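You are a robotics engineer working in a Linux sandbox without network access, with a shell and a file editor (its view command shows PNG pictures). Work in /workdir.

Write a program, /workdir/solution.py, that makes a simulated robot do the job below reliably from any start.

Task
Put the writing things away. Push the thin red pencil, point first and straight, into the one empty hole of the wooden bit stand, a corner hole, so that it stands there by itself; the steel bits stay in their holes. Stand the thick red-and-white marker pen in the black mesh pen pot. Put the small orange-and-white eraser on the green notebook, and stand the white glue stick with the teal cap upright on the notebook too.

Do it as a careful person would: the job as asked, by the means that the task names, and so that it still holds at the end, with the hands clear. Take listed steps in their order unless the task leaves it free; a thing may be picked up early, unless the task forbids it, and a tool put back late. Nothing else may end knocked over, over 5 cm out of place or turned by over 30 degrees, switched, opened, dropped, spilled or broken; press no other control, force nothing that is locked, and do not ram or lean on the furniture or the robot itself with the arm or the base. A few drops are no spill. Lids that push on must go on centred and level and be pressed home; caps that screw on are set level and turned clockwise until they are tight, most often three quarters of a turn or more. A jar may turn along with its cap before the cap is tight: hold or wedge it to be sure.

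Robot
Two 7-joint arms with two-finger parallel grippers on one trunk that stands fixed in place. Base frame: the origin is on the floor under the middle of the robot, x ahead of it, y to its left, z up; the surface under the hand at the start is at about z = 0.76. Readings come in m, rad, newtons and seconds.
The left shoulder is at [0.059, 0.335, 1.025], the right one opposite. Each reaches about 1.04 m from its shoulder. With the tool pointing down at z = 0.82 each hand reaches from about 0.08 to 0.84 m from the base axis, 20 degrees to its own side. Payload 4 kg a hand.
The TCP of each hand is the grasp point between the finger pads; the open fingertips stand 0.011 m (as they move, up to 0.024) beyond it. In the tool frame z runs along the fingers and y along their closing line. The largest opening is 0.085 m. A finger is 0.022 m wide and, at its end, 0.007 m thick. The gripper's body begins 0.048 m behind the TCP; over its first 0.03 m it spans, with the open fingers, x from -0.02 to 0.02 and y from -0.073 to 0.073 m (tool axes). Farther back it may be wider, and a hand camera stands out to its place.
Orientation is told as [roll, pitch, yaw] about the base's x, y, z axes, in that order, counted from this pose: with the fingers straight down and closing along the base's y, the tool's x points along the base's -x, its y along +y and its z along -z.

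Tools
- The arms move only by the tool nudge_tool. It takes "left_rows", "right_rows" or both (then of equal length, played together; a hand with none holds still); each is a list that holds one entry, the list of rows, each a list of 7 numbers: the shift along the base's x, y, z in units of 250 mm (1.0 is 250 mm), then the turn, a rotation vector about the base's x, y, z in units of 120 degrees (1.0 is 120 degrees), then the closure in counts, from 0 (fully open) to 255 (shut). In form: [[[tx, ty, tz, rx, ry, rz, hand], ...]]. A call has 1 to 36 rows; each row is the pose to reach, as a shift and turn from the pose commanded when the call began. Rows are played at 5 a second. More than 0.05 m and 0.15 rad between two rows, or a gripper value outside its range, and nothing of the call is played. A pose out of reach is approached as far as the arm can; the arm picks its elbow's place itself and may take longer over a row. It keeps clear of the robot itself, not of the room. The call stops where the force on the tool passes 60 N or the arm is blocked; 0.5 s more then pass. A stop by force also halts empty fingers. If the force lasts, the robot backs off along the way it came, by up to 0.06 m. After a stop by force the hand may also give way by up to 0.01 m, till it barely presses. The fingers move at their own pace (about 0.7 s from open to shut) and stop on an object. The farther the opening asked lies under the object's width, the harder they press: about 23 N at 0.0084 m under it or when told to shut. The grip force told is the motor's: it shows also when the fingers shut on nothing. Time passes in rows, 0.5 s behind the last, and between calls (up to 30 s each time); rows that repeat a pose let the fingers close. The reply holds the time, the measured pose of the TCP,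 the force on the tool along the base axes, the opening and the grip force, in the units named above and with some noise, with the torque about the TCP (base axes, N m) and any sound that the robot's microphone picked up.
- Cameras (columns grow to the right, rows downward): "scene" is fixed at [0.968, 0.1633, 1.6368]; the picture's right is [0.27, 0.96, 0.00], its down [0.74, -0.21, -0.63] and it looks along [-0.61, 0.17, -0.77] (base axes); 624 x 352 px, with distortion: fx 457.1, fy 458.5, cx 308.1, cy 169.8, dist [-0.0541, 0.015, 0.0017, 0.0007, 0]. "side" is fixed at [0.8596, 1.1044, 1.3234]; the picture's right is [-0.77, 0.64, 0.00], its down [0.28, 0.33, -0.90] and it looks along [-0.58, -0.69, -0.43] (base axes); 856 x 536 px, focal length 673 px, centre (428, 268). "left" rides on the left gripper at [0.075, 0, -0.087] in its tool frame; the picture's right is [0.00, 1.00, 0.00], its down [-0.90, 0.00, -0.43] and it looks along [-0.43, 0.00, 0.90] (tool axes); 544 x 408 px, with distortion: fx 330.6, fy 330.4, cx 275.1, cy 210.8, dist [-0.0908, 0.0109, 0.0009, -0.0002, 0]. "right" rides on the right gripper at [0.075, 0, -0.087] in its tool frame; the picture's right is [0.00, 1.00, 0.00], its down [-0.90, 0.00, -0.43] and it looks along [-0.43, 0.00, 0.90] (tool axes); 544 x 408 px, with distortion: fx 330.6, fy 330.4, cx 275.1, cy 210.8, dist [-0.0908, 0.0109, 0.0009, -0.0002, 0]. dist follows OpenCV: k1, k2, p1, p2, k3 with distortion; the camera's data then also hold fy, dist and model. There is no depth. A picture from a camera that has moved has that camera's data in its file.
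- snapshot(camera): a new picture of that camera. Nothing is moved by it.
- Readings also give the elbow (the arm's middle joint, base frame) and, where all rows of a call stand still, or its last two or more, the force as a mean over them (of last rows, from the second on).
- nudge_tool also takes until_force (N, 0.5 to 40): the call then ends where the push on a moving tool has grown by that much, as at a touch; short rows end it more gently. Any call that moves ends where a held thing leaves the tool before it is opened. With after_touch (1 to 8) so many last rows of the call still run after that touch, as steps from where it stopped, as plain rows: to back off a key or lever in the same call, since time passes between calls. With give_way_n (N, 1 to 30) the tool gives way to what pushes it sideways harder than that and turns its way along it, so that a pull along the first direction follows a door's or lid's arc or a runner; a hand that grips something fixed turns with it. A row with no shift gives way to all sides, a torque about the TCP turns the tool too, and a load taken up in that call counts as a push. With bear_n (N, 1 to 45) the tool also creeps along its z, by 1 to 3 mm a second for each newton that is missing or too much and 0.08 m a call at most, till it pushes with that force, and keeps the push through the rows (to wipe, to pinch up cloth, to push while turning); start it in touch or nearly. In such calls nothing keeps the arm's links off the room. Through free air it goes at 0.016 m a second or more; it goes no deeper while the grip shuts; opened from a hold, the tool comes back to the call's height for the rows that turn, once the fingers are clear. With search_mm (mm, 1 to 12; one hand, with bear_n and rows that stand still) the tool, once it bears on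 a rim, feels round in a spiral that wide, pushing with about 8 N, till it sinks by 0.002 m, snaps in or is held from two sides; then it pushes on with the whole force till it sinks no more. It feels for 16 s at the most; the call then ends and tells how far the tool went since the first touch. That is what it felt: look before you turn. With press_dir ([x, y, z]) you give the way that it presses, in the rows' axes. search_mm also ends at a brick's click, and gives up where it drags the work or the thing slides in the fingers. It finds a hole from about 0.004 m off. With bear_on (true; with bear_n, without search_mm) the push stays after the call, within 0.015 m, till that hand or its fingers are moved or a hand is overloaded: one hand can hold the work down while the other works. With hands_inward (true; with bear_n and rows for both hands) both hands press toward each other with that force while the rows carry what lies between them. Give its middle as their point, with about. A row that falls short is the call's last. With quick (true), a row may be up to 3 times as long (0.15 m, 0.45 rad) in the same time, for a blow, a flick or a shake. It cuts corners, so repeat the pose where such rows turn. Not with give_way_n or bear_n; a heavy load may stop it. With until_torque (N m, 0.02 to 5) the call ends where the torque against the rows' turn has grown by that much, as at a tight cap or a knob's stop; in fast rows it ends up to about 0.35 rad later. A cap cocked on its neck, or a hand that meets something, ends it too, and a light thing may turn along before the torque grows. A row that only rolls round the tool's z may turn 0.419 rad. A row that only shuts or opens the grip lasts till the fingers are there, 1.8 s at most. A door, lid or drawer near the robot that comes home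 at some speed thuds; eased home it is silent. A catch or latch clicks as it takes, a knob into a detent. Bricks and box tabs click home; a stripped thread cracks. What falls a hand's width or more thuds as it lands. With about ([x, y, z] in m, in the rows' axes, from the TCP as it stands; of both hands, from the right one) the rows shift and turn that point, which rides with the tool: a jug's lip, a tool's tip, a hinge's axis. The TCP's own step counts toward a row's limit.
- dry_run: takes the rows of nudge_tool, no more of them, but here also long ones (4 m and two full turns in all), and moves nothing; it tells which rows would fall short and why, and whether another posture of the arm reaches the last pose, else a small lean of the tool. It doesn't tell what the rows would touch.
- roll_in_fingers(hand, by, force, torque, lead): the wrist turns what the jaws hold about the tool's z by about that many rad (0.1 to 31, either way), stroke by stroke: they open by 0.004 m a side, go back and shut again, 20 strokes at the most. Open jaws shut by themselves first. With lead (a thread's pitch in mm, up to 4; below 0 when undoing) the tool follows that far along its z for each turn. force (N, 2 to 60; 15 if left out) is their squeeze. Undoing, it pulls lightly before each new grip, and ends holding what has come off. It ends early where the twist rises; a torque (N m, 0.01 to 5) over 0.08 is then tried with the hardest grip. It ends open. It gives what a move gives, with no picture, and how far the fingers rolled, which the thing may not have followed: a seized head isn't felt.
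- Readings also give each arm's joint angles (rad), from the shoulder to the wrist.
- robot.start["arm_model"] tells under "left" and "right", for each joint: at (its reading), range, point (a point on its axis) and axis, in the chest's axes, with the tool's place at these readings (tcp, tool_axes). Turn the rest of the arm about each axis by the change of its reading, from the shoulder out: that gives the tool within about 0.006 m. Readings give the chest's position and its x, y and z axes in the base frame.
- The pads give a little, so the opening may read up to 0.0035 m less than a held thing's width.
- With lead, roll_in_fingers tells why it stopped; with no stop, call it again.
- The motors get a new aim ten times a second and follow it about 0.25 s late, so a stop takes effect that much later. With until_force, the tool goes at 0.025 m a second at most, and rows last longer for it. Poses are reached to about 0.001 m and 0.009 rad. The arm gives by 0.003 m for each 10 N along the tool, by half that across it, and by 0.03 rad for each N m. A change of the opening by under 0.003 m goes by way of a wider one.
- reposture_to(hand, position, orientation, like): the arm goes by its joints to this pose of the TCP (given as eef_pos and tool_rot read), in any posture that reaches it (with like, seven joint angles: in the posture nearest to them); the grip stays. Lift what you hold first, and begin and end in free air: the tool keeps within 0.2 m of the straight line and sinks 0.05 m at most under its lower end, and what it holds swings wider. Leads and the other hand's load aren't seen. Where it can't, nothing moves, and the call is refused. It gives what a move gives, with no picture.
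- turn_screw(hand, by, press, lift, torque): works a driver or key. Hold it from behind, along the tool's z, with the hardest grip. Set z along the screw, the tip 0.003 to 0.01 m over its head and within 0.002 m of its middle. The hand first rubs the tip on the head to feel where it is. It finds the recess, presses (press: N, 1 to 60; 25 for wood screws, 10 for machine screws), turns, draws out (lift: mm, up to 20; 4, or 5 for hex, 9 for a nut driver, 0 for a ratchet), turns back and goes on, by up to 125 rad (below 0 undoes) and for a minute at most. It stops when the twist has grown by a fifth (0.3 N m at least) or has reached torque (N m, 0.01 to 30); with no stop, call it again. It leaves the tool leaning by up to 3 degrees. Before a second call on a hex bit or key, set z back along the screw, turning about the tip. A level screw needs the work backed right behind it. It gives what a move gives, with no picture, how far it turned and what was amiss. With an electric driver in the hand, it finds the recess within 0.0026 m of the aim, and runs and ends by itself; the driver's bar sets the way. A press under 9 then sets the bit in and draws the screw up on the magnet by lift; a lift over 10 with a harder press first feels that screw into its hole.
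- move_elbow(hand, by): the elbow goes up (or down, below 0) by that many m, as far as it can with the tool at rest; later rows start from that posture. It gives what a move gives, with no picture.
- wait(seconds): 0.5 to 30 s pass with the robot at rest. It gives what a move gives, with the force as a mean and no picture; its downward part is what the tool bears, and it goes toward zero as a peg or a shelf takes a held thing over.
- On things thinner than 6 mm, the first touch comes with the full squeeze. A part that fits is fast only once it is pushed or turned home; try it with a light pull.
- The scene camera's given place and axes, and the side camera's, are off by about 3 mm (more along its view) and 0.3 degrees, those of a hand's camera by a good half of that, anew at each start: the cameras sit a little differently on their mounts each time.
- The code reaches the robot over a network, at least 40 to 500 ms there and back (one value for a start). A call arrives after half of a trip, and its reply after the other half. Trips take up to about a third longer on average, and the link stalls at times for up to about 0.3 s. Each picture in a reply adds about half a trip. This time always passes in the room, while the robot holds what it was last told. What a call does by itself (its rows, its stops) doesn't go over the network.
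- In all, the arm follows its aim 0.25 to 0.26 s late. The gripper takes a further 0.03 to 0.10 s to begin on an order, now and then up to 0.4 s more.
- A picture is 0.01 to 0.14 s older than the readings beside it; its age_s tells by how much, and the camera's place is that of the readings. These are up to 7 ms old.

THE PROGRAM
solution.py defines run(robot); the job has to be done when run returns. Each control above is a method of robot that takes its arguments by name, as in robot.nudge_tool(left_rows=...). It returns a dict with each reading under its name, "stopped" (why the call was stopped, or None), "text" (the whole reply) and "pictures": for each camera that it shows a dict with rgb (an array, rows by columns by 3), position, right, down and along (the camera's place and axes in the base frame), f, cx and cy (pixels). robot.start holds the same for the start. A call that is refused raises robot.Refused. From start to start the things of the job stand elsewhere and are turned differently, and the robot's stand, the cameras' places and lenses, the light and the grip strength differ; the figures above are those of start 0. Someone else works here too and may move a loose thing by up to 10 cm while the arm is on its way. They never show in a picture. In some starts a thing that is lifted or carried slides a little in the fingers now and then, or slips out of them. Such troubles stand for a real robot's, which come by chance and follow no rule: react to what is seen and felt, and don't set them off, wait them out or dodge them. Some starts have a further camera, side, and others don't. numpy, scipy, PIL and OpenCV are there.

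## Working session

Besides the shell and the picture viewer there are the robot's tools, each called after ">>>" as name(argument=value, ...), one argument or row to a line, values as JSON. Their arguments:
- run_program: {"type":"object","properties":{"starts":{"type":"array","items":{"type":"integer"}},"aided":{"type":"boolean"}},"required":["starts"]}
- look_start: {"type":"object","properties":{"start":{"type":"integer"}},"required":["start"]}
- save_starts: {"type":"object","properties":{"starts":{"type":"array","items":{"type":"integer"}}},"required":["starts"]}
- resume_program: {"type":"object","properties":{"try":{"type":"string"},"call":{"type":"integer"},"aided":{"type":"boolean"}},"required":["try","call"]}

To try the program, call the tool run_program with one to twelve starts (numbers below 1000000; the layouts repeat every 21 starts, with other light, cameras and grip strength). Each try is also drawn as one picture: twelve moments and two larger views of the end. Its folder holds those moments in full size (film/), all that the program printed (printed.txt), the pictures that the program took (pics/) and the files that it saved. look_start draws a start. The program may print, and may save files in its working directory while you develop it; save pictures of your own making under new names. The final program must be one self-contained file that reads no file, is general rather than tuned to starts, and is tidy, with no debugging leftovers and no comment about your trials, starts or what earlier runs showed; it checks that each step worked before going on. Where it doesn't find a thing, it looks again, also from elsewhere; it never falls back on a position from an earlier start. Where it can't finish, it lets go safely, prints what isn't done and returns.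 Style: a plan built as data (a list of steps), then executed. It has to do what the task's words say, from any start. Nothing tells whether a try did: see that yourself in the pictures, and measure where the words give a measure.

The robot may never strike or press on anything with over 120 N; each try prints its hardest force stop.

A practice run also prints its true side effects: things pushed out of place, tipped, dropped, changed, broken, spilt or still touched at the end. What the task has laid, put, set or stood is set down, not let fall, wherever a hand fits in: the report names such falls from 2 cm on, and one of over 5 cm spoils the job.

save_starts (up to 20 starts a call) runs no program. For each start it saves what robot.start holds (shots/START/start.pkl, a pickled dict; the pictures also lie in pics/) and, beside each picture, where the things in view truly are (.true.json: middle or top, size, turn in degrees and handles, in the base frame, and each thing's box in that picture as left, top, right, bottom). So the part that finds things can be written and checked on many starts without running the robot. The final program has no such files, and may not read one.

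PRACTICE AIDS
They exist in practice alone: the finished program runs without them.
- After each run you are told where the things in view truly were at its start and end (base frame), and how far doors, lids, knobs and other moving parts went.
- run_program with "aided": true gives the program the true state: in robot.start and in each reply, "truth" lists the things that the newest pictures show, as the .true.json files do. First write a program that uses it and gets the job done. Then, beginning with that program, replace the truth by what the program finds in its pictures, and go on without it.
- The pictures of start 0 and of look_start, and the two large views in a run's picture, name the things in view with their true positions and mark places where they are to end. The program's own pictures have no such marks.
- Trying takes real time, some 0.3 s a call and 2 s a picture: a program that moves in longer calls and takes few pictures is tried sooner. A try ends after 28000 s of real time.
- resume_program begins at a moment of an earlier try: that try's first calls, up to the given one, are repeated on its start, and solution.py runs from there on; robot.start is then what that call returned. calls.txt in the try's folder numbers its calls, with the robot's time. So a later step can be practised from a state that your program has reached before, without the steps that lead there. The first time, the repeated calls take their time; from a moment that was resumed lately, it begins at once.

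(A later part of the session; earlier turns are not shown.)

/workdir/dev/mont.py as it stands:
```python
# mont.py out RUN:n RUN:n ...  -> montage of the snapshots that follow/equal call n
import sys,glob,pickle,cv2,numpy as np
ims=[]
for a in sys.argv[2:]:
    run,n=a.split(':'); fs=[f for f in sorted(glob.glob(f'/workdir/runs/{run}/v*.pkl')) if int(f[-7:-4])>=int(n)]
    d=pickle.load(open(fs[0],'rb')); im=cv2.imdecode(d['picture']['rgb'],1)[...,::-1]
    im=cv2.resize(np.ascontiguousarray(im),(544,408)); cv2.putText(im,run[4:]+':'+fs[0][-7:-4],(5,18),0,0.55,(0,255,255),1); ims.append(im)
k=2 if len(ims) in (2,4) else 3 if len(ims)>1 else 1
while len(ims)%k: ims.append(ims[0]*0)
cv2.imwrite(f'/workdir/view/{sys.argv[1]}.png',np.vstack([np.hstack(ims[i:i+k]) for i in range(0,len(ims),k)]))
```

```bash
cd /workdir && cat src/40_arm.py src/50_desk.py
```

```text
# ---------------------------------------------------------------- moving

ROW_TIME = 0.2
ROW_UNITS = np.repeat([0.25, np.radians(120)], 3)
TOOL_AT_REST = np.diag([-1.0, 1.0, -1.0])   # the tool's axes at roll, pitch and yaw 0
SHUT = 0.0
TOUCH = 3.0                                 # newtons


def spread_along(corners, shares):
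    """Poses at these shares of the time that a route takes."""
    times = np.append(0, np.cumsum(duration(np.diff(corners, axis=0)) + 1e-6))
    return np.column_stack([np.interp(shares * times[-1], times, values) for values in corners.T])


class Arm:
    """One arm with its hand and camera."""

    def __init__(self, robot, hand):
        self.robot, self.hand, self.reading = robot, hand, robot.start
        chest = np.array(robot.start["chest position"])
        base = np.array(robot.start["arm_model"][hand]["point"][0])
        self.shoulder = chest + [base[0], base[1], 0.0] @ np.array(robot.start["chest axes"])
        self.opening = MAX_OPENING
        self.load = None

    def read(self, name):
        return np.array(self.reading[f"{self.hand}_{name}"], float)

    @property
    def position(self):
        return self.read("eef_pos")

    @property
    def axes(self):
        return Rotation.from_euler("xyz", self.read("tool_rot")).as_matrix() @ TOOL_AT_REST

    @property
    def pose(self):
        axes = self.axes
        return pose_of(self.position, np.arctan2(axes[0, 1], -axes[1, 1]), np.arctan2(axes[2, 0], -axes[2, 2]))

    @property
    def roll(self):
        return JOINT_SIGNS[self.hand][6] * self.read("joint angles")[6]

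    def in_room(self, local):
        return self.position + np.asarray(local) @ self.axes.T

    def in_tool(self, point):
        return (point - self.position) @ self.axes

    def is_at(self, pose, distance, angle):
        miss = nearest_turn(pose, self.pose) - self.pose
        return np.linalg.norm(miss[:3]) < distance and np.linalg.norm(miss[3:]) < angle

    def balls(self):
        if self.load is None:
            return hand_balls(self.opening)
        return np.vstack([hand_balls(self.load.width), self.load.balls()])

    def view(self, picture=None):
        """What the hand's camera sees past the fingers and their load."""
        picture = picture or self.robot.snapshot(camera=self.hand)["pictures"][self.hand]
        covered = finger_corners(float(self.read("width"))) + ([self.load.corners()] if self.load else [])
        return View(picture, [self.in_room(corners) for corners in covered])

    def changes(self, poses):
        """The shifts and turns that lead through these poses; the turns may grow past half a circle."""
        turns = Rotation.from_matrix(axes_of(poses) @ self.axes.T).as_rotvec()
        for before, turn in zip(turns, turns[1:]):
            if np.linalg.norm(turn - before) > np.pi:
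                turn -= 2 * np.pi * unit(turn)
        return np.hstack([poses[:, :3] - self.position, turns])

    def rows(self, changes):
        closure = min(round((MAX_OPENING - self.opening) * 3000), 255)
        return {f"{self.hand}_rows": [[[*row, closure] for row in (changes / ROW_UNITS).tolist()]]}

    def call(self, control, **arguments):
        """Makes a move, checks that the load is still there and tells whether the move was stopped."""
        try:
            self.reading = control(**arguments)
        except self.robot.Refused as refusal:
            raise Stalled(f"a move was refused: {refusal}") from None
        if self.load and self.read("width") < 0.55 * self.load.width:
            name, self.load = self.load.name, None
            raise Slipped(f"the {name} slipped out of the fingers")
        return bool(self.reading["stopped"])

    def nudge(self, changes, **options):
        return self.call(self.robot.nudge_tool, **self.rows(changes), **options)

    def corners(self, poses):
        corners = np.array([self.pose, *poses])
        corners[:, 3] = np.unwrap(corners[:, 3])
        return corners

    def follow(self, *poses):
        """Goes through these poses in straight lines, starting and ending gently."""
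        corners = self.corners(poses)
        count = int(np.ceil(duration(np.diff(corners, axis=0)).sum() / ROW_TIME - 1.4))
        pace = np.array([0.5] + [1.0] * max(count, 0) + [0.65, 0.3, 0.08])
        way = spread_along(corners, np.cumsum(pace) / pace.sum())
        turned = np.linalg.norm(np.diff(way[:, 3:], axis=0), axis=1).sum()
        for part in np.array_split(way, max(len(way) // 36, int(turned / 2.8)) + 1):
            if self.nudge(self.changes(part)):
                raise Stalled(f"the {self.hand} arm was stopped on its way")
        if not self.is_at(corners[-1], 0.008, 0.05):
            raise Stalled(f"the {self.hand} arm fell short of its goal")

    def lower(self, pose, step):
        """Goes down to a pose in small steps, first lining up with it, and tells whether it met something."""
        drop = self.position[2] - pose[2]
        count = int(np.clip(np.ceil(drop / step), 1, 35))
        way = np.array([moved(pose, up=drop * share) for share in np.linspace(1, 0, count + 1)])
        return self.nudge(self.changes(way), until_force=TOUCH)

    def edge(self, shift, turn=(0.0, 0.0, 0.0), about=None):
        """Makes a small shift, and a small turn (a rotation vector) about a point."""
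        options = {} if about is None else {"about": (about - self.position).tolist()}
        self.nudge(np.outer([0.3, 0.6, 0.85, 1.0, 1.0], [*shift, *turn]), **options)

    def shift(self, *shifts):
        """Goes slowly through these small shifts from where it is."""
        corners = np.vstack([np.zeros(3), *shifts])
        way = np.vstack([*(np.linspace(a, b, 4)[1:] for a, b in zip(corners, corners[1:])), corners[-1]])
        self.nudge(np.hstack([way, np.zeros_like(way)]))

    def set_fingers(self, opening):
        self.opening = opening
        self.nudge(np.zeros((1, 6)))

    def reaches(self, *poses):
        """Asks the robot whether the arm can go through these poses from where it is."""
        way = spread_along(self.corners(poses), np.linspace(0, 1, 37)[1:])
        try:
            return "fall short" not in self.robot.dry_run(**self.rows(self.changes(way)))["text"]
        except self.robot.Refused:
            return False

    def travel(self, goal, posts, then=()):
        """Goes round the posts to a pose from which the poses `then` can be reached.
        Tells whether there was such a way."""
        start, balls, roll = self.pose, self.balls(), self.roll
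        route, cost = best_route(start, wound(self.shoulder, goal, start, roll),
                                 lambda routes: route_cost(self.shoulder, roll, routes, balls, posts))
        way = spread_along(route, np.linspace(0, 1, 61)[1:])
        if cost > RULED_OUT or not self.reaches(*way, *then):
            return False
        self.follow(*way)
        return True

    @property
    def twisted(self):
        """Whether the elbow has strayed far from the posture for which the routes are planned."""
        return abs(self.read("joint angles")[2]) > 1.0

    def raise_elbow(self):
        """Goes by the joints into the planned posture, ending at the present pose in free air."""
        with suppress(self.robot.Refused):
            self.reading = self.robot.reposture_to(
                hand=self.hand, position=self.position.tolist(), orientation=self.read("tool_rot").tolist(),
                like=(JOINT_SIGNS[self.hand] * posture(self.shoulder, self.pose)[0]).tolist())

    def unwind(self):
        """Rises to where the upper arm can stand upright, and raises the elbow there."""
        ahead = unit((self.position - self.shoulder) * [1, 1, 0])
        easy = pose_of(self.shoulder + 0.36 * ahead + 0.13 * UP, self.pose[3], 0.0)
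        with suppress(Stalled):
            self.follow(moved(self.pose, up=0.6 * max(easy[2] - self.position[2], 0.0)), easy)
        if self.position[2] > easy[2] - 0.08:
            self.raise_elbow()


# ---------------------------------------------------------------- knowing where things are

SURE = {"pot": 0.45, **{name: 0.76 for name in KINDS if name != "pot"}}    # scores that settle a close look
CHANGE_OF_HAND = 8.0
LOOKING_TILTS = np.array([-0.2, 0.0, 0.2, 0.45, 0.7, 0.9])
VANTAGES = ((0.45, 0.3), (0.45, 0.75), (0.8, 0.45), (0.8, 0.0), (0.45, -0.1), (0.5, -0.5))


class Desk:
    """The robot's two arms and all that it knows about the things on the table."""

    def __init__(self, robot):
        self.robot = robot
        self.arms = {hand: Arm(robot, hand) for hand in HANDS}
        self.arm = None         # the one at work
        self.things = {}
        self.sure = set()       # seen well by a hand's camera
        self.put_away = set()
        self.first_seen = {}
        self.last_seen = {}
        self.mistaken = {name: [] for name in KINDS}
        self.earlier_views = {name: deque(maxlen=3) for name in KINDS}
        self.hole = None        # the empty one, in the stand's own frame
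        self.failed = []        # (hand, pose) that could not be reached or did not work
        self.bad_grips = []     # those that have not caught their thing
        self.taken_with = {}    # the grip in which each thing was last picked up from where it lay
        self.pencil_floor = None    # where the pencil's point was left in the hole
        self.watch = None       # follows the pencil while it is held
        pictures = robot.start["pictures"]
        self.fixed_cameras = [camera for camera in pictures if camera not in HANDS]
        for hand, arm in self.arms.items():
            self.notice(arm.view(pictures[hand]), KINDS)
        self.survey([self.arms[camera].view(picture) if camera in HANDS else View(picture)
                     for camera, picture in pictures.items()], [name for name in KINDS if name not in self.sure])

    def posts(self, *without):
        """All that is to be kept clear of, the robot's own columns included."""
        columns = [[*arm.shoulder[:2], 0.06, arm.shoulder[2] + 0.06] for arm in self.arms.values()]
        return np.array([[0.0, 0.0, 0.05, 2.0], *columns,
                         *(post for name, thing in self.things.items() if name not in without
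                           for post in posts_of(thing))])

    def sight(self, view, name, near=None):
        """The best fit of a thing that is still about, standing or lying. From one side the two may
        look alike; earlier pictures tell them apart."""
        avoid = self.mistaken[name] if near is None else ()
        if name == "pot":
            return find_pot([view], near, avoid=avoid)
        fits = [(self.find_resting(view, name, upright, near, avoid), bias) for upright, bias in KINDS[name].stances]
        if name == "pencil" and self.pencil_floor is not None:
            fits.append((find_in_hole([view], self.pencil_floor), 0.0))
        fits = [(fit, fit.score + bias + self.backing(fit)) for fit, bias in fits if fit]
        self.earlier_views[name].append(view)
        return max(fits, key=lambda rated: rated[1])[0] if fits else None

    def find_resting(self, view, name, upright, near, avoid):
        """The best fit of a thing on the table or on the notebook."""
        fit = find(view, name, TABLE, upright, near, avoid=avoid)
        notebook, pot = self.things.get("notebook"), self.things.get("pot")
        if fit and upright and pot and apart(fit.centre, pot.centre) < pot.kind.size[1] / 2:
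            return None
        if fit and notebook and name not in ("notebook", "stand") and notebook.inset(fit.centre) > -0.02:
            raised = find(view, name, notebook.top, upright, fit.centre, 0.06)
            if raised and notebook.inset(raised.centre) > 0:
                return raised
        return fit

    def backing(self, fit):
        return sum(max(view.match(fit.kind, fit.centre[None], fit.axis[None])[0] - FOUND, 0.0)
                   for view in self.earlier_views[fit.name])

    def believe(self, thing):
        old = self.things.get(thing.name)
        if thing.name in ("stand", "notebook") and old and thing.axis @ old.axis < 0:
            thing = replace(thing, axis=-thing.axis)
        self.things[thing.name] = thing
        self.first_seen.setdefault(thing.name, thing)
        self.last_seen[thing.name] = thing.centre

    def forget(self, name):
        self.things.pop(name, None)
        self.sure.discard(name)
        self.put_away.discard(name)
        if name == "stand":
            self.hole = None

    def notice(self, view, names):
        """Takes in those of these things that a hand's camera shows whole and beyond doubt."""
        for name in names:
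            known = self.things.get(name)
            settled = name == "stand" and self.hole is not None
            if settled or known and (in_hole(known) or view.shows(outline_of(known)) < 0.9):
                continue
            fit = self.sight(view, name, known and known.centre)
            if fit and fit.score > SURE[name] + (0.0 if known else 0.08) and view.shows(outline_of(fit)) > 0.9:
                self.believe(fit)
                self.sure.add(name)

    def survey(self, views, names):
        """Takes for each thing the place that most of these pictures agree on."""
        for name in names:
            if name == "pot":
                pot = find_pot(views, avoid=self.mistaken[name])
                fits = [pot] if pot.score > 0.25 * len(views) ** 0.7 else []
            else:
                fits = [fit for fit in (self.sight(view, name) for view in views) if fit and fit.score > FOUND + 0.05]
            if fits:
                self.believe(max(fits, key=lambda fit: fit.score + sum(
                    other.score - FOUND for other in fits if apart(fit.centre, other.centre) < 0.04)))

    def fixed_views(self):
        return [View(self.robot.snapshot(camera=camera)["pictures"][camera]) for camera in self.fixed_cameras]

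    def search(self, name):
        """Yields sets of pictures that may show a thing: first with no move, then from where it last
        was, then from all over the table."""
        if self.arm:
            yield [self.arm.view()]
        yield self.fixed_views()
        if name in self.last_seen:
            self.look_at(self.last_seen[name], 0.42)
            yield [self.arm.view()]
        for place in VANTAGES:
            self.look_at(np.array([*place, TABLE]), 0.42)
            yield [self.arm.view()]

    def locate(self, name, sure=False):
        """A thing's place. If it isn't known, it is looked for."""
        pictures = self.search(name)
        while True:
            if name in self.things and sure and name not in self.sure:
                self.look_at(self.things[name].centre, 0.3)
                if not self.look_again(name):
                    self.mistaken[name].append(self.last_seen[name])
            if name in self.things:
                return self.things[name]
            views = next(pictures, None)
            if views is None:
                self.mistaken[name].clear()
                raise Missing(f"the {name} is nowhere to be seen")
            self.survey(views, [name])

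    def look_again(self, name, others=True):
        """Looks for a thing near its known place with the working hand; forgets it if it isn't there."""
        view, known = self.arm.view(), self.things[name]
        fit = self.sight(view, name, known.centre)
        hidden = 1 - view.shows(outline_of(fit)) if fit else 1.0
        needed = SURE[name] * (1 - (1.0 if name == "pot" else 0.25) * hidden) if hidden < 0.6 else np.inf
        if fit and hidden < 0.8 and apart(fit.centre, known.centre) < 0.012:
            needed = min(needed, (0.25 if name in self.sure else 0.33) if name == "pot" else FOUND + 0.03)
        if not fit or fit.score < needed:
            self.failed.append((self.arm.hand, self.arm.pose))
            self.forget(name)
            return None
        self.believe(fit)
        self.sure.add(name)
        if others:
            self.notice(view, [other for other in self.things if other != name and other not in self.put_away])
        return view

    def effort(self, hand, poses):
        """The cost of getting a hand to these poses, and of trying again what has failed."""
        arm = self.arms[hand]
        cost = duration(wound(arm.shoulder, poses, arm.pose, arm.roll) - arm.pose)
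        if self.arm and hand != self.arm.hand:
            cost = cost + CHANGE_OF_HAND
        for failed_hand, pose in self.failed:
            if failed_hand == hand:
                cost = cost + 15 * ramp(duration(nearest_turn(poses, pose) - pose), 0.9, 0.0)
        return cost

    def use(self, hand):
        """Sets one arm to work, after parking the other."""
        for arm in () if self.arm else self.arms.values():
            if arm.twisted:
                arm.raise_elbow()
        if self.arm is not self.arms[hand]:
            self.park(self.arms[HANDS[1 - HANDS.index(hand)]])
            self.arm = self.arms[hand]
        return self.arm

    def pose_costs(self, arm, poses):
        return pose_cost(arm.shoulder, poses, arm.balls(), self.posts())

    def park(self, arm):
        place = arm.shoulder + [0.17, 0.45 * np.sign(arm.shoulder[1]), 0.03]
        if np.linalg.norm(arm.position - place) > 0.02:
            poses = pose_of(place, YAWS, 0.0)
            self.go(arm, poses, self.pose_costs(arm, poses))

    def go(self, arm, poses, costs=0.0, then=lambda choice: ()):
        """Takes an arm to the cheapest of these poses that it can reach; `then` gives the poses
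        that it must be able to go on to from there."""
        poses = np.atleast_2d(poses)
        unwound = False
        for attempt in range(5):
            choice = np.argmin(costs + self.effort(arm.hand, poses))
            if arm.travel(poses[choice], self.posts(), then(choice)):
                return
            if not unwound and (arm.twisted or attempt == 2):
                arm.unwind()
                unwound = True
            else:
                self.failed.append((arm.hand, poses[choice]))
        raise Stalled(f"the {arm.hand} arm finds no way there")

    def look_at(self, point, distance, tilts=LOOKING_TILTS, yaws=YAWS):
        """Brings a hand's camera to the most convenient of these views of a point, looking past its load."""
        poses, hands = looking_at(point, *grid(yaws, tilts).T, distance), HANDS
        if self.arm and self.arm.load:
            poses, hands = moved(poses, across=0.3 * distance), [self.arm.hand]
        costs = {hand: self.pose_costs(self.arms[hand], poses) + 2 * np.abs(poses[:, 4] - 0.1) for hand in hands}
        hand = min(hands, key=lambda hand: np.min(costs[hand] + self.effort(hand, poses)))
        self.go(self.use(hand), poses, costs[hand])

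    def look_round(self, point):
        """Yields a growing list of close pictures of a point, taken from two sides."""
        views, yaws = [], YAWS
        for _ in range(2):
            self.look_at(point, 0.3, (-0.75, -0.55, 0.9), yaws)
            views.append(self.arm.view())
            yield views
            yaws = self.arm.pose[3] + np.array([-1.5, -1.2, -0.9, 0.9, 1.2, 1.5])
```

```bash
cd /workdir && cat src/60_take.py src/70_put.py
```

```text
# ---------------------------------------------------------------- picking up

PLAYS = ((0.026, 0.0), (0.014, 4.0))    # how much wider than a thing the fingers open, and the dislike of that
RELEASE = 0.02                          # the same when they let go
THIN = 0.01                             # thinner things are pinched with the fingertips on the table
REAR_IN_SIGHT = 0.041                   # how far behind the pinch the camera sees a held pencil
TOPPLED = 0.14                          # the slope beyond which the pencil no longer counts as straight


@dataclass
class Grip:
    pose: np.ndarray
    load: Load
    dislike: float
    opening: float = MAX_OPENING
    hand: str = ""

    def is_like(self, other):
        return self.opening == other.opening and duration(nearest_turn(self.pose, other.pose) - other.pose) < 0.07


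def grip_on(thing, pose, down, width, dislike):
    axes = axes_of(pose)
    load = Load(thing.name, (thing.centre - pose[:3]) @ axes, thing.axis @ axes, down @ axes, width)
    return Grip(pose, load, dislike)


def low_pinch(point, support, yaw, tilt, width):
    """The pose in which the pads pinch over `point` with their lowest corner just above the support."""
    tip = fingertip(width)
    pose = pose_with([-PAD_HALF_WIDTH * min(tilt / 0.7, 1.0), 0.0, tip], point, yaw, tilt)
    pose[2] = support + 0.001 + tip * np.cos(tilt) + PAD_HALF_WIDTH * np.sin(tilt)
    return pose


def grips_on(thing, step):
    """All the ways to take a thing. A rod that lies is taken with the fingers slanting toward
    the end that is to go down; slanting as much the other way then stands it up."""
    length, width, _ = thing.kind.size
    if in_hole(thing):
        pinch = thing.centre + (length / 2 - step.holds[0][0]) * thing.axis
        poses = [pose_with([-0.003, 0, 0.013], pinch, yaw, slant - np.arctan2(-thing.axis[2], level(yaw) @ thing.axis))
                 for yaw in thing.yaw + YAWS for slant in (0.61, 0.785, 0.96)]
        return [grip_on(thing, pose, thing.axis, width, 0.0)
                for pose in poses if abs(thing.axis @ axes_of(pose)[:, 1]) < 0.06]
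    if thing.upright:
        pinch = thing.centre + (step.holds[0][0] - length / 2) * UP
        return [grip_on(thing, pose_with([0, 0, 0.008], pinch, yaw, tilt), -UP, width, 3 * tilt)
                for yaw, tilt in grid(YAWS, (0.0, 0.35, 0.7, 0.95))]
    if not step.ends:
        return [grip_on(thing, low_pinch(thing.point([shift, 0, 0]), thing.foot, thing.yaw + turn, tilt, span),
                        -UP, span, 3 * tilt + 60 * span + 50 * abs(shift))
                for turn, span in zip(np.pi / 2 * np.arange(4), (width, length) * 2) if span < MAX_OPENING
                for shift in ((0.0, -0.22 * length, 0.22 * length) if thing.kind.round else (0.0,))
                for tilt in (0.0, 0.3, 0.6, 0.85)]
    grips = []
    for end, (reach, tilt, dislike) in itertools.product(step.ends, step.holds):
        down = end * thing.axis
        pinch = thing.centre + (length / 2 - reach) * down
        pose = low_pinch(pinch, thing.foot, np.arctan2(down[1], down[0]), tilt, width)
        grips.append(grip_on(thing, pose, down, width, dislike))
    return grips


def puts_for(desk, step, hand, load):
    """All the poses in which a hand could put its load away, and their costs."""
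    spots = step.spots(desk, step)
    yaws = np.tile(YAWS + desk.things[step.target].yaw, len(spots))
    feet, dislike = np.repeat(spots[:, :3], len(YAWS), 0), np.repeat(spots[:, 3], len(YAWS))
    poses = pose_with(load.foot, feet, yaws, load.tilt)
    shoulder, posts = desk.arms[hand].shoulder, desk.posts(step.thing, step.target)
    balls = np.vstack([hand_balls(min(load.width + RELEASE, MAX_OPENING)), load.balls()])
    stages = poses, moved(poses, up=step.over), moved(poses, *step.hover), moved(poses, back=0.08)
    costs = np.max([pose_cost(shoulder, stage, balls, posts) for stage in stages], axis=0)
    if step.target == "stand":      # best square to the stand, and not reaching over the bits
        costs += 8 * np.sin(2 * (yaws - desk.things["stand"].yaw)) ** 2
        costs += 5 * ramp(level(yaws) @ outward(desk), -0.2, -0.7)
    return poses, costs + dislike


def best_grip(desk, step, thing):
    """The hand and grip that make taking a thing and putting it away easiest, and their cost."""
    grips = [replace(grip, opening=min(grip.load.width + play, MAX_OPENING), dislike=grip.dislike + dislike)
             for grip in grips_on(thing, step) for play, dislike in PLAYS]
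    poses = np.array([grip.pose for grip in grips])
    posts = desk.posts(thing.name, *(["notebook"] if thing.foot > TABLE + 0.005 else []))
    choices = []
    for hand in [desk.taken_with[thing.name].hand] if in_hole(thing) else HANDS:
        arm, puts = desk.arms[hand], {}
        for grip, effort in zip(grips, desk.effort(hand, poses)):
            stages = np.array([grip.pose, moved(grip.pose, up=0.06)])
            cost = grip.dislike + pose_cost(arm.shoulder, stages, hand_balls(grip.opening), posts).max()
            if step.target:
                key = (round(grip.load.tilt, 2), round(grip.load.foot[2], 3), grip.load.width)
                if key not in puts:
                    put_poses, put_costs = puts_for(desk, step, hand, grip.load)
                    best = np.argsort(put_costs)[:80]
                    puts[key] = put_poses[best], put_costs[best]
                put_poses, put_costs = puts[key]
                cost += np.min(put_costs + duration(wound(arm.shoulder, put_poses, grip.pose) - grip.pose))
            effort += 15 * sum(grip.is_like(bad) for bad in desk.bad_grips)
            choices.append((cost + min(effort, RULED_OUT / 2), replace(grip, hand=hand), cost))
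    return min(choices, key=lambda choice: choice[0])[1:]


def gauge_lean(desk):
    """Fits the pencil in the hole to two pictures from different sides. If it is straight, it is put away."""
    *_, views = desk.look_round(desk.pencil_floor + 0.08 * UP)
    fit = find_in_hole(views, desk.pencil_floor)
    if fit.score < FOUND:
        desk.forget("pencil")
        raise Setback("the pencil isn't in the hole")
    desk.believe(fit)
    desk.sure.add("pencil")
    if fit.slope < TOPPLED:
        desk.put_away.add("pencil")
    return fit


def line_up(desk, step):
    """Brings open fingers right before a thing, following it if it is moved, and gives the grip."""
    settled = False
    for _ in range(10):
        thing = desk.locate(step.thing)
        if in_hole(thing) and thing.name not in desk.sure:
            thing = gauge_lean(desk)
        if step.thing in desk.put_away:
            raise Setback(f"the {step.thing} is where it belongs after all")
        grip, cost = best_grip(desk, step, thing)
        if cost > RULED_OUT:
            if step.thing in desk.sure:
                raise Awkward(f"no grip on the {step.thing} serves")
            desk.locate(step.thing, sure=True)
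            continue
        arm = desk.use(grip.hand)
        arm.opening = grip.opening
        ready = moved(grip.pose, back=0.07) if in_hole(thing) else moved(grip.pose, up=thing.top + 0.037 - grip.pose[2])
        if settled and arm.is_at(ready, 0.008, 0.1):
            return grip
        try:
            if settled or in_hole(thing):
                desk.go(arm, ready, then=lambda choice: [grip.pose])
            else:
                views = looking_at(thing.centre, grip.pose[3], LOOKING_TILTS, 0.25 + thing.height / 2)
                desk.go(arm, views, desk.pose_costs(arm, views) + 2 * np.abs(LOOKING_TILTS - grip.pose[4]),
                        then=lambda choice: [ready, grip.pose])
        except Stalled:
            desk.failed.append((arm.hand, grip.pose))
            raise
        if in_hole(thing):
            return grip
        seen = desk.look_again(step.thing, others=not settled)
        settled = bool(seen) and apart(thing.centre, desk.things[step.thing].centre) < (0.015 if settled else 0.05)
    raise Setback(f"the {step.thing} doesn't stay where it was seen")


class PencilWatch:
    """Follows how the pencil slides and swings between the pads, by comparing the ends of its
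    paint with a picture taken while it still lay level on the table."""

    def __init__(self, arm):
        self.arm, self.first, self.swing = arm, arm.load, 0.0
        rear, self.front = self.measure(arm.view())[0]
        self.ends = np.array([rear if abs(self.front - rear - PAINT_LENGTH) < 0.009 else np.nan, self.front])

    def measure(self, view):
        return paint_ends(view, self.arm.in_room(self.first.centre), self.arm.axes @ self.first.axis)

    def update(self, view):
        """A swing changes the paint's seeming length. With the rear end out of sight, a small
        move of the front end is taken for a swing and a large one for a slide."""
        centre, axis = self.first.centre, self.first.axis
        ends, beside = self.measure(view)
        rear, front = ends
        if np.isnan(front):
            return
        across = unit(np.cross(axis, CAMERA - centre))
        toward = np.cross(across, axis)
        pinch = ([-PAD_HALF_WIDTH, 0.0, fingertip(self.first.width)] - centre) @ axis
        levers = (ends - (CAMERA - centre) @ axis) * (ends - pinch) / ((CAMERA - centre) @ toward)
        swing = np.diff(ends - self.ends)[0] / np.diff(levers)[0]
        if rear > pinch - REAR_IN_SIGHT and abs(swing) < 0.2:
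            self.swing = swing
        elif abs(front - self.front) < 0.0045:
            self.swing += (front - self.front) / levers[1]
        self.front = front
        reach = front - levers[1] * self.swing - pinch
        paint_end = centre + (pinch + reach) * axis + reach * self.swing * toward + beside[1] * across
        axis = unit(axis + self.swing * toward + np.diff(beside)[0] / PAINT_LENGTH * across)
        self.arm.load = replace(self.first, centre=paint_end - PAINT_END * axis, axis=axis, down=axis)


def take(desk, step):
    """Picks a thing up and lifts it a little."""
    grip = line_up(desk, step)
    arm, thing = desk.arm, desk.things[step.thing]
    desk.bad_grips.append(grip)
    if in_hole(thing):
        arm.follow(grip.pose)
    elif grip.load.width < THIN:
        arm.lower(moved(grip.pose, up=-0.006), step=0.003)
    else:
        arm.lower(moved(grip.pose, up=0.001), step=0.005)
    if arm.position[2] > grip.pose[2] + (0.002 if grip.load.width < THIN and not in_hole(thing) else 0.004):
        raise Setback(f"the fingers met something on their way down to the {step.thing}")
    arm.set_fingers(SHUT)
    width = float(arm.read("width"))
    desk.forget(step.thing)
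    if not 0.45 * min(thing.kind.size) < width < grip.load.width + 0.005:
        arm.set_fingers(grip.opening)
        raise Setback(f"the fingers missed the {step.thing}")
    desk.bad_grips.pop()
    to_tool = arm.axes.T @ tool_frame(arm.pose[3], grip.pose[4])
    arm.load = Load(thing.name, arm.in_tool(thing.centre) * [1, 0, 1],
                    to_tool @ grip.load.axis, to_tool @ grip.load.down, width)
    if thing.name == "pencil" and arm.load.endwise:
        desk.watch = PencilWatch(arm)
    if in_hole(thing):
        pull_out(desk)
        return take(desk, step)
    desk.taken_with[thing.name] = replace(grip, pose=arm.pose)
    arm.follow(moved(arm.pose, up=0.04))


def fetch(desk, step):
    """Gets a step's thing into a hand, held so that it can be put away."""
    load = desk.arm and desk.arm.load
    if load and load.name == step.thing and load.endwise == bool(step.ends):
        return
    if load:
        put_back(desk)
    prepare(desk, step)
    with suppress(Setback):
        desk.locate("pot", sure=True)
    try:
        take(desk, step)
    except Awkward:
        take(desk, replace(step, target=None, ends=()))
        lay_anew(desk, step)
        take(desk, step)


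# ---------------------------------------------------------------- putting away

HOLE_CONTRAST = 0.35
# The pencil's lean toward the hand and to the side, before and after it is propped on the hole's rim.
FIRST_LEAN, LAST_LEAN = np.radians([-1.3, 0.4]), np.radians([0.35, 1.65])
SKID = np.radians(3.1)      # with more lean than this its point slides away


def find_empty_hole(desk):
    """Looks closely at the stand's four corner holes, from further sides while in doubt."""
    votes = np.zeros(len(CORNER_HOLES))
    for _ in range(4):
        stand = desk.locate("stand")
        desk.look_at(stand.centre, 0.24, tilts=(0.2, 0.45))
        view = desk.look_again("stand")
        desk.failed.append((desk.arm.hand, desk.arm.pose))
        if view:
            desk.believe(fit_holes(view, desk.things["stand"]))
            corners = desk.things["stand"].point(CORNER_HOLES)
            if view.shows(corners) > 0.99:
                votes += emptiness(view, corners)
            if np.diff(np.sort(votes))[-1] > 0.1:
                desk.hole = CORNER_HOLES[np.argmax(votes)]
                desk.failed.clear()
                return
    raise Setback("no corner hole looks empty")


def outward(desk):
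    """The level direction from the empty hole to its corner of the stand."""
    return desk.things["stand"].frame @ unit(np.sign(desk.hole) * [1, 1, 0])


def hole_spots(desk, step):
    return np.array([[*desk.things["stand"].point(desk.hole - HOLE_DEPTH * UP), 0.0]])


def pot_spots(desk, step):
    return np.array([[*desk.things["pot"].centre[:2], TABLE + POT_FLOOR, 0.0]])


def notebook_spots(desk, step):
    """Places well inside the cover. The first thing goes off the middle, to leave room for the second."""
    notebook = desk.things["notebook"]
    local = grid((-0.05, -0.025, 0.0, 0.025, 0.05), (-0.03, 0.0, 0.03), (notebook.height / 2,))
    points = notebook.point(local)
    others = [thing for thing in desk.things.values()
              if thing.name not in ("notebook", step.thing) and notebook.inset(thing.centre) > 0]
    free = np.abs(local[:, 0]) > 0.04
    if others:
        free = np.array([min(apart(point, other.centre) for other in others) > 0.065 for point in points])
    return np.column_stack([points, 30 * np.linalg.norm(local[:, :2], axis=1) + 30 * ~free])


def see_target(desk, step):
    return desk.look_again(step.target, others=False)


def see_hole(desk, step):
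    """Places the stand anew by its empty hole, or forgets it if that isn't about where it should be."""
    view, stand = desk.arm.view(), desk.things["stand"]
    hole, contrast = centre_hole(view, stand.point(desk.hole))
    if contrast < HOLE_CONTRAST or emptiness(view, hole[None])[0] < 0.3:
        desk.forget("stand")
        return None
    desk.believe(replace(stand, centre=stand.centre + hole - stand.point(desk.hole)))
    return view


def bring(desk, step, see):
    """Carries the load to just over its target, following that if it is moved.
    Gives the pose in which to put it and the last picture."""
    arm, view = desk.arm, None
    for _ in range(6):
        prepare(desk, step)
        poses, costs = puts_for(desk, step, arm.hand, arm.load)
        if costs.min() > RULED_OUT:
            raise Setback(f"the {arm.hand} hand can't get at the {step.target}")
        hovers = moved(poses, *step.hover)
        choice = np.argmin(costs + desk.effort(arm.hand, hovers))
        if view and arm.is_at(hovers[choice], 0.02, 0.15):
            return poses[choice], view
        desk.go(arm, hovers, costs, then=lambda choice: [moved(poses[choice], up=step.over), poses[choice]])
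        view = see(desk, step)
    raise Setback(f"the {step.target} doesn't stay where it was seen")


def let_go(desk, back=0.08):
    """Opens the fingers and draws them away; the thing is taken to be where they left it."""
    arm = desk.arm
    load, arm.load = arm.load, None
    desk.believe(load.at(arm.pose))
    arm.set_fingers(min(load.width + RELEASE, MAX_OPENING))
    with suppress(Stalled):
        arm.follow(moved(arm.pose, back=0.6 * back), moved(arm.pose, back=back, up=0.03))


def lay_down(desk, poses, costs=0.0):
    """Lowers the load at the cheapest of these poses until it touches, and lets go."""
    arm = desk.arm
    desk.go(arm, moved(poses, up=0.04), costs)
    arm.lower(moved(arm.pose, up=-0.055), step=0.003)
    let_go(desk, back=0.0)


def put_back(desk):
    """Sets the load down again where and as it lay."""
    first = desk.taken_with[desk.arm.load.name]
    lay_down(desk, pose_of(first.pose[:3], first.pose[3], first.pose[4] + desk.arm.load.tilt - first.load.tilt))


def lay_anew(desk, step):
    """Sets the load down where it was at first, turned so that a grip serves for its step."""
    arm, load, first = desk.arm, desk.arm.load, desk.first_seen[step.thing]
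    turns = YAWS[::2]
    yaws = arm.pose[3] + first.yaw - load.at(arm.pose).yaw + turns
    poses = pose_with(load.foot, np.append(first.centre[:2], TABLE), yaws, load.tilt)
    costs = np.array([best_grip(desk, step, load.at(pose))[1] for pose in poses])
    lay_down(desk, poses, costs + 30 * np.abs(np.sin(turns)) + desk.pose_costs(arm, poses))


def pull_out(desk):
    """Draws the pencil out of the hole and lays it down again, to take it afresh."""
    arm = desk.arm
    arm.follow(pose_of(arm.position - 0.015 * arm.axes @ arm.load.down, *arm.pose[3:]), moved(arm.pose, up=0.045))
    desk.pencil_floor = None
    put_back(desk)


def set_down(desk, step):
    """Lowers the load onto its target until it touches, and lets go there."""
    pose, _ = bring(desk, step, see_target)
    arm = desk.arm
    desk.go(arm, moved(pose, up=step.over))
    if not arm.lower(moved(pose, up=-0.025), step=0.004):
        raise Setback(f"the {step.thing} met nothing where the {step.target} should be")
    if arm.position[2] > pose[2] + 0.035:
        desk.forget(step.target)
        raise Setback(f"the {step.thing} met something on its way down")
    let_go(desk)


def stand_in_pot(desk, step):
    """Sets the marker down in the pot. If it slips right over the pot, it may be there all the same."""
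    try:
        set_down(desk, step)
    except Slipped as slip:
        place = desk.last_seen["pot"]
        if apart(desk.arm.position, place) > 0.07:
            raise
        print(f"  {slip} over the pot")
        desk.believe(Thing("marker", place + 0.025 * UP, UP))
        desk.arm.set_fingers(0.04)
        desk.arm.follow(moved(desk.arm.pose, up=0.07))


def pencil_lean(desk):
    """Looks at the held pencil and gives its lean as a level vector."""
    arm = desk.arm
    desk.watch.update(arm.view())
    return -(arm.axes @ arm.load.down) * [1, 1, 0]


def prop_up(desk):
    """The hole is too wide to hold the pencil upright, unless its point lies against the wall and
    it leans a little onto the rim there. So the point is drawn to the wall, toward the hand and
    to one side, and set on the floor; only then is the pencil tipped that way."""
    arm, stand = desk.arm, desk.things["stand"]
    floor, lean = arm.position[2], pencil_lean(desk)
    near = level(stand.yaw + np.round((arm.pose[3] - stand.yaw) / (np.pi / 2)) * np.pi / 2)
    side = np.cross(UP, near)
    ways = np.array([near, np.copysign(1.0, lean @ side) * side])
    arm.edge(0.003 * UP, np.cross(UP, FIRST_LEAN @ ways - lean), about=arm.in_room(arm.load.foot))
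    drags = np.array([[0.003, 0.0, 0.0], [0.004, 0.003, 0.25], [0.005, 0.004, 1.0]])
    arm.shift(*drags @ np.vstack([ways, (floor - 0.001 - arm.position[2]) * UP]))
    for _ in range(3):
        lacking = np.maximum(LAST_LEAN - ways @ pencil_lean(desk), 0.0)
        if lacking.max() < np.radians(0.35):
            break
        arm.shift(0.11 * lacking @ ways - 0.0002 * UP)


def release_pencil(desk):
    """Opens the fingers just clear of the propped pencil. If it follows a pad, they take it again."""
    arm = desk.arm
    desk.pencil_floor = arm.in_room(arm.load.foot)
    arm.set_fingers(arm.load.width + 0.008)
    if abs(pencil_lean(desk) @ arm.axes[:, 1]) > SKID:
        arm.set_fingers(SHUT)
        pull_out(desk)
        raise Setback("the pencil didn't stand by itself")
    let_go(desk)
    if gauge_lean(desk).slope > TOPPLED:
        raise Setback("the pencil toppled in the hole")


def probe(desk, aim, yaw, depth):
    """Lowers the pencil over a point until it meets something. Gives where its point then
    seems to be, and the picture."""
    arm = desk.arm
    pose = pose_with(arm.load.foot, aim, yaw, arm.load.tilt)
    height = max(arm.position[2] - pose[2], 0.005)
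    arm.follow(moved(arm.pose, up=pose[2] + height - arm.position[2]), moved(pose, up=height))
    touched = arm.lower(moved(pose, up=-depth), step=0.002 if height < 0.01 else 0.003)
    view = arm.view()
    desk.watch.update(view)
    tip = arm.in_room(arm.load.foot)
    if not touched or tip[2] > aim[2] + 0.009:
        desk.forget("stand")
        raise Setback("the pencil doesn't meet the stand where it should")
    return tip, view


def push_in(desk, step):
    """Rests the pencil's point on the wood beside the hole, where one picture shows exactly how
    far apart the two are, then pushes it home and sets it plumb."""
    pose, view = bring(desk, step, see_hole)
    desk.watch.update(view)
    stand, sideways = desk.things["stand"], axes_of(pose)[:, 1]
    hole = stand.point(desk.hole)
    desk.pencil_floor = hole - HOLE_DEPTH * UP
    tip, view = probe(desk, hole + np.copysign(0.0105, sideways @ outward(desk)) * sideways, pose[3], 0.012)
    seen, contrast = centre_hole(view, hole)
    aim = tip + seen - view.on_plane(view.project(tip), hole[2])[0]
    for offset in np.vstack([[0, 0, 0], circle(0.002, 5)]) if contrast > HOLE_CONTRAST else ():
        tip, _ = probe(desk, aim + offset, pose[3], HOLE_DEPTH + 0.005)
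        if tip[2] < aim[2] - 0.7 * HOLE_DEPTH:
            prop_up(desk)
            return release_pencil(desk)
    desk.forget("stand")
    raise Setback("the pencil doesn't find the hole")


def pencil_stands(desk, views):
    fit = find_in_hole(views, desk.pencil_floor)
    return fit if fit.score > 0.7 and fit.slope < TOPPLED else None


def marker_stands(desk, views):
    place = desk.last_seen["pot"]
    fit = find_in_pot(views[-1], place)
    return replace(fit, centre=np.append(place[:2], fit.centre[2]), axis=UP) if fit.score > 0.5 else None


def on_notebook(name, upright):
    def check(desk, views):
        fit, notebook = desk.sight(views[-1], name, desk.things[name].centre), desk.things.get("notebook")
        good = fit and notebook and fit.score > 0.7 and fit.upright == upright and notebook.inset(fit.centre) > 0.02
        return fit if good else None
    return check
```

```bash
cd /workdir && cat src/80_plan.py; cat dev/offline.py; cat dev/reglue.py; cat dev/sum.py
```

```text
# ---------------------------------------------------------------- the plan

@dataclass(frozen=True)
class Step:
    words: str
    thing: str
    target: str
    spots: object           # gives the places (x, y, z, dislike) for the thing's foot
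    put: object
    check: object           # gives the thing if pictures show it put away
    over: float             # the height from which the thing is lowered
    hover: tuple            # up, back, aside and across from the end pose: there the target is looked at again
    ends: tuple = ()        # the ends (along its x) that may go down; none if it is laid flat
    holds: tuple = ()       # ways to grip it: distance from that end, the fingers' slant, dislike


PLAN = [
    Step("push the pencil into the empty hole of the bit stand", "pencil", "stand",
         hole_spots, push_in, pencil_stands, over=0.037, hover=(0.037, 0.0, 0.05, 0.018), ends=(1,),
         holds=((0.12, 0.785, 0), (0.138, 0.785, 3), (0.12, 0.61, 6), (0.09, 0.785, 25), (0.09, 0.61, 30))),
    Step("stand the marker in the pen pot", "marker", "pot",
         pot_spots, stand_in_pot, marker_stands, over=0.12, hover=(0.0, 0.19, 0.0, 0.07), ends=(-1, 1),
         holds=((0.118, 0.785, 0), (0.118, 0.61, 3), (0.116, 0.45, 7))),
    Step("put the eraser on the notebook", "eraser", "notebook",
         notebook_spots, set_down, on_notebook("eraser", False), over=0.03, hover=(0.03, 0.19)),
    Step("stand the glue stick on the notebook", "glue", "notebook",
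         notebook_spots, set_down, on_notebook("glue", True), over=0.03, hover=(0.03, 0.17), ends=(-1,),
         holds=((0.066, 0.785, 0), (0.075, 0.61, 5))),
]
TRIES = 10      # at each step ...
ROUNDS = 3      # ... in each round through what is left of the plan


def prepare(desk, step):
    """Makes sure that a step's target is known."""
    desk.locate(step.target, sure=step.target == "pot")
    if step.target == "stand" and desk.hole is None:
        find_empty_hole(desk)


def confirm(desk, step, views):
    """Tells whether one of these pictures, or else a close look, shows a step's result."""
    if step.thing not in desk.things:
        return False
    fit, looks = None, itertools.chain(([view] for view in views), desk.look_round(desk.things[step.thing].centre))
    with suppress(Setback):
        fit = next(filter(None, (step.check(desk, look) for look in looks)), None)
    if fit:
        desk.believe(fit)
        desk.put_away.add(step.thing)
    else:
        desk.forget(step.thing)
    return bool(fit)


def recover(desk, step, setback, give_up):
    """Gets the hand clear after a setback; to give up, it also sets its load down."""
    arm = desk.arm
    try:
        if isinstance(setback, Slipped):
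            desk.last_seen[step.thing] = np.append(arm.position[:2], TABLE)
            arm.set_fingers(0.03)
        if arm and arm.position[2] < TABLE + 0.25:
            arm.follow(moved(arm.pose, up=0.07))
        if arm and arm.load and give_up:
            put_back(desk)
    except Setback as second:
        print(f"  and {second}")


def carry_out(desk, step):
    desk.failed.clear()
    desk.bad_grips.clear()
    for attempt in range(TRIES):
        hopeless = False
        try:
            fetch(desk, step)
            step.put(desk, step)
            if step.thing not in desk.put_away and not confirm(desk, step, [desk.arm.view()]):
                print(f"  the {step.thing} isn't where it belongs")
        except Setback as setback:
            print(f"  {setback}")
            hopeless = isinstance(setback, Missing)
            recover(desk, step, setback, give_up=hopeless or attempt % 2 == 1)
        if hopeless or step.thing in desk.put_away:
            return


def withdraw(desk):
    """Sets down whatever is still held, if need be right under the hand, and draws the hand clear."""
    arm = desk.arm
    if not arm:
        return
    with suppress(Setback):
        if arm.load:
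            put_back(desk)
    with suppress(Setback):
        if arm.load:
            arm.lower(moved(arm.pose, up=TABLE - arm.position[2]), step=0.005)
            let_go(desk, back=0.0)
    with suppress(Setback):
        desk.park(arm)


def still_to_do(desk):
    """Looks at the whole job once more and gives the steps whose result isn't there."""
    withdraw(desk)
    views = desk.fixed_views()
    return [step for step in PLAN if step.thing not in desk.put_away or not confirm(desk, step, views)]


def run(robot):
    desk, steps = Desk(robot), PLAN
    for _ in range(ROUNDS):
        for step in steps:
            carry_out(desk, step)
        steps = still_to_do(desk)
        if not steps:
            break
    withdraw(desk)
    for step in steps:
        print(f"NOT DONE: {step.words}")
# survey + first grip choices on saved starts
import sys,os,time,pickle; sys.path.insert(0,'dev')
from evalv import truthall, starts
exec(''.join(open(f'src/{f}').read() for f in sorted(os.listdir('src'))))
N={'pencil':'pencil','marker':'marker pen','glue':'glue stick','eraser':'eraser','notebook':'notebook','stand':'bit stand','pot':'pen pot'}
class R: pass
ss=[int(a) for a in sys.argv[2:]] or starts()
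for s in ss:
    r=R(); r.start=pickle.load(open(f'shots/{s}/start.pkl','rb')); T=truthall(s)
    if 'noside' in sys.argv[1]: r.start['pictures'].pop('side',None)
    t0=time.time(); d=Desk(r); out=f'{s:6d} {time.time()-t0:.1f}s'
    for n in KINDS:
        if n not in d.things: out+=f' {n}:MISSING'; continue
        e=apart(d.things[n].centre,T[N[n]]['centre'])
        if e>0.02 or (n=='glue' and not d.things[n].upright): out+=f" {n}:{e*1e3:.0f}mm({d.things[n].score:.2f}{' SURE' if n in d.sure else ''})"
    out+=' unsure '+','.join(n for n in KINDS if n not in d.sure)
    if 'grip' in sys.argv[1]:
        d.hole=CORNER_HOLES[np.argmin([apart(p,T['stand hole for the size eight star bit']['top']) for p in d.things['stand'].point(CORNER_HOLES)])]
        for st in PLAN:
            t0=time.time(); g,c=best_grip(d,st,d.things[st.thing]); out+=f'\n      {st.thing} {g.hand} y{np.degrees(g.pose[3]):.0f} t{np.degrees(g.pose[4]):.0f} w{g.load.width} cost {c:.1f} ({time.time()-t0:.1f}s)' if 'v' in sys.argv[1] else f' | {g.hand[0]} t{np.degrees(g.pose[4]):.0f} {c:.0f}'
            if st.thing=='pencil': d.things['pencil']=Thing('pencil',hole_spots(d,st)[0,:3]+0.086*UP,-UP)
            else: d.things.pop(st.thing)
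    print(out,flush=True)
# replay the pictures of runs: is the glue's state (standing/lying) judged rightly?
import sys,glob,numpy as np
sys.path.insert(0,'/workdir/dev'); from renb import *
from collections import deque
bad=tot=0
for run in sys.argv[2:]:
    D=S.Desk.__new__(S.Desk); D.mistaken={n:[] for n in S.KINDS}; D.earlier_views={n:deque(maxlen=3) for n in S.KINDS}; D.things={}; D.pencil_floor=None
    for f in sorted(glob.glob(f'{run}/v*.pkl')):
        v,d=view_of(f); T=d['truth']
        if 'glue' not in T or 'notebook' not in T or (d['load'] and d['load']['name']=='glue'): continue
        g=T['glue']; c=np.array(g['centre']); up=c[2]>0.8
        if c[2]>0.83: continue
        nb=T['notebook']; D.things={'notebook':S.Thing('notebook',np.array(nb['centre'],float),S.level(np.radians(nb['yaw']-90)))}
        if v.shows(c[None])<0.9: continue
        fit=D.sight(v,'glue',c)
        if not fit or fit.score<0.7: continue
        tot+=1; ok=fit.upright==up; bad+=not ok
        if not ok or sys.argv[1]=='v' and not up:
            fs=[D.find_resting(v,'glue',u,c,()) for u in (0,1)]
            print(f[5:],d['camera'],'up' if up else 'lying','ok' if ok else 'WRONG',[(round(x.score,2),round(float(D.backing(x)),2)) for x in fs if x],np.round((fit.centre-c)*1e3))
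print(bad,'wrong of',tot)
# one line per run folder: printed messages, time, final truth
import sys,glob,re,pickle,numpy as np
for d in sorted(glob.glob(f'/workdir/runs/{sys.argv[1]}_start*'),key=lambda d:int(d.split('start')[-1])):
    log=open(d+'/log.txt').read(); t=re.findall(r'#\d+ t([\d.]+)',log)
    msgs=[]; now=0
    for l in log.splitlines():
        m=re.match(r'#(\d+) t([\d.]+)',l)
        if m: now=f'#{m[1]}'
        if l.startswith('>>>'): msgs.append(f"{now} {l[3:].strip()}")
        if 'LAID ANEW' in l: msgs.append(f'{now} ANEW')
        if 'Traceback' in l: msgs.append('CRASH')
    print(d.split('/')[-1],t[-1] if t else '', 'lost',log.count('LOST'),'dry',log.count(' dry '),'|','; '.join(msgs))
```

```bash
cd /workdir && (time python3 dev/offline.py grip $(seq 0 20)) 2>&1 | tail -30
```

```text
     0 0.8s unsure  | l t45 8 | r t45 9 | l t0 4 | l t0 4
     1 1.0s unsure eraser,notebook | l t45 9 | l t35 8 | l t17 8 | l t0 4
     2 1.9s unsure stand,pot | l t45 8 | l t45 5 | l t17 7 | l t20 5
     3 1.6s unsure glue,stand | l t45 11 | l t45 6 | l t49 8 | r t40 6
     4 1.5s unsure eraser,notebook | l t45 8 | l t45 5 | l t34 10 | r t40 8
     5 1.6s unsure glue,eraser,notebook,stand | l t45 7 | l t45 9 | l t17 5 | l t0 4
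     6 1.9s unsure stand,pot | l t45 9 | l t45 5 | l t17 5 | l t0 3
     7 1.8s unsure marker,glue,stand | l t45 8 | l t45 4 | l t49 6 | l t20 6
     8 1.1s unsure notebook | l t45 8 | l t45 5 | l t34 8 | l t40 5
     9 2.2s unsure notebook,stand,pot | l t45 8 | l t45 4 | l t17 7 | l t20 5
    10 1.4s unsure eraser | l t45 5 | l t45 5 | l t17 8 | r t20 5
    11 0.9s unsure notebook | l t45 7 | l t45 7 | l t17 6 | l t20 5
    12 1.3s unsure eraser,notebook | l t45 8 | l t45 7 | l t17 5 | l t20 5
    13 2.0s unsure notebook,pot | l t45 9 | l t45 5 | l t49 7 | l t20 4
    14 1.0s unsure  | l t45 12 | r t26 14 | l t34 6 | l t40 5
    15 1.3s unsure pencil | l t45 12 | r t26 14 | l t34 6 | l t40 5
    16 1.0s unsure notebook | l t45 8 | l t45 5 | l t34 6 | l t40 6
    17 1.1s unsure glue,eraser | l t45 8 | r t45 9 | l t0 5 | l t20 5
    18 1.7s unsure glue,pot | l t45 4 | r t45 6 | l t17 5 | r t20 5
    19 1.2s unsure notebook | l t45 9 | l t45 16 | l t34 6 | l t20 6
    20 1.0s unsure  | l t45 9 | l t45 6 | r t34 6 | r t20 5

real	0m49.719s
user	0m49.049s
sys	0m1.218s
```

```bash
cd /workdir && cat dev/renb.py | head -30; (time python3 dev/reglue.py q runs/038_* runs/040_*) 2>&1 | tail -12
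```

```text
import sys,glob,pickle,cv2,numpy as np
sys.path.insert(0,'/workdir'); import solution as S
from scipy.spatial.transform import Rotation
def view_of(f):
    d=pickle.load(open(f,'rb')); p=dict(d['picture']); p['rgb']=cv2.imdecode(p['rgb'],1); h=d['camera']
    if h not in S.HANDS: return S.View(p),d
    r=d['reading']; pos=np.array(r[h+'_eef_pos']); R=Rotation.from_euler('xyz',r[h+'_tool_rot']).as_matrix()@S.TOOL_AT_REST
    cov=S.finger_corners(r[h+'_width'])+([S.Load(**d['load']).corners()] if d['load'] else [])
    return S.View(p,[pos+c@R.T for c in cov]),d
if __name__=='__main__':
  for n in (92,96,99,102,106,109,116,122,126):
    v,d=view_of(f'/workdir/runs/037_start58/v{n:03d}.pkl'); t=np.array(d['truth']['notebook']['centre'])
    for off in ([0,0,0],[0.07,-0.06,0]):
        f=S.find(v,'notebook',near=t+off); print(n, round(f.score,2), round(v.shows(S.outline_of(f)),2), np.round((f.centre-t)*1e3), round(np.degrees(f.yaw)-d['truth']['notebook']['yaw']),end=' | ')
    print()
038_start116/v032.pkl left up WRONG [(0.71, 0.21), (0.64, 0.02)] [ -14. -127.  -36.]
038_start118/v016.pkl left up WRONG [(0.72, 0.14), (0.55, 0.0)] [ -4. -43. -36.]
038_start125/v108.pkl left lying WRONG [(0.95, 0.33), (0.87, 0.25)] [12. -9. 35.]
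040_start120/v059.pkl left up WRONG [(0.75, 0.17), (0.54, 0.0)] [-81. -59. -36.]
040_start120/v067.pkl left up WRONG [(0.76, 0.24), (0.53, 0.0)] [-31. -80. -36.]
040_start120/v075.pkl left up WRONG [(0.74, 0.24), (0.52, 0.0)] [-27. -83. -36.]
040_start54/v084.pkl left up WRONG [(0.88, 0.51), (0.77, 0.32)] [  27. -107.  -36.]
7 wrong of 326

real	0m41.372s
user	0m40.520s
sys	0m1.008s
```

```bash
cd /workdir && python3 dev/mont.py g 040_start54:84 040_start120:67 038_start116:32 038_start118:16 && grep -n -B3 -A6 '^#84 ' runs/040_start54/log.txt | cut -c1-200
```

```text
145-#82 t114.9 nudge l n8 p[0.4511 0.3046 0.9361] y134 t-11 w0.0439 f[0.6 0.5 -0.2] q[-0.5 2.0 -0.0 0.8 -2.3]
146-#83 snap left
147-    LOST marker 0.64 shows 0.86 err [21 -1 -58] 55.3
148:#84 snap left
149-    see marker 0.71 [0.824 0.314] err [390 -15 -58] -91.0
150-    best_grip left [0.77 0.34 0.79 -0.37 0.79] w0.018 cost 4.1 cpu 0.0
151-    best_route to [0.74 0.35 0.91 -0.37 0.45] cost 4.8 cpu 0.2
152-#86 t121.2 nudge l n24 p[0.7378 0.3473 0.9101] y-21 t26 w0.0439 f[0.0 -0.7 0.5] q[-1.0 1.3 0.8 0.8 -0.1]
153-#87 snap left
154-    LOST marker None
```

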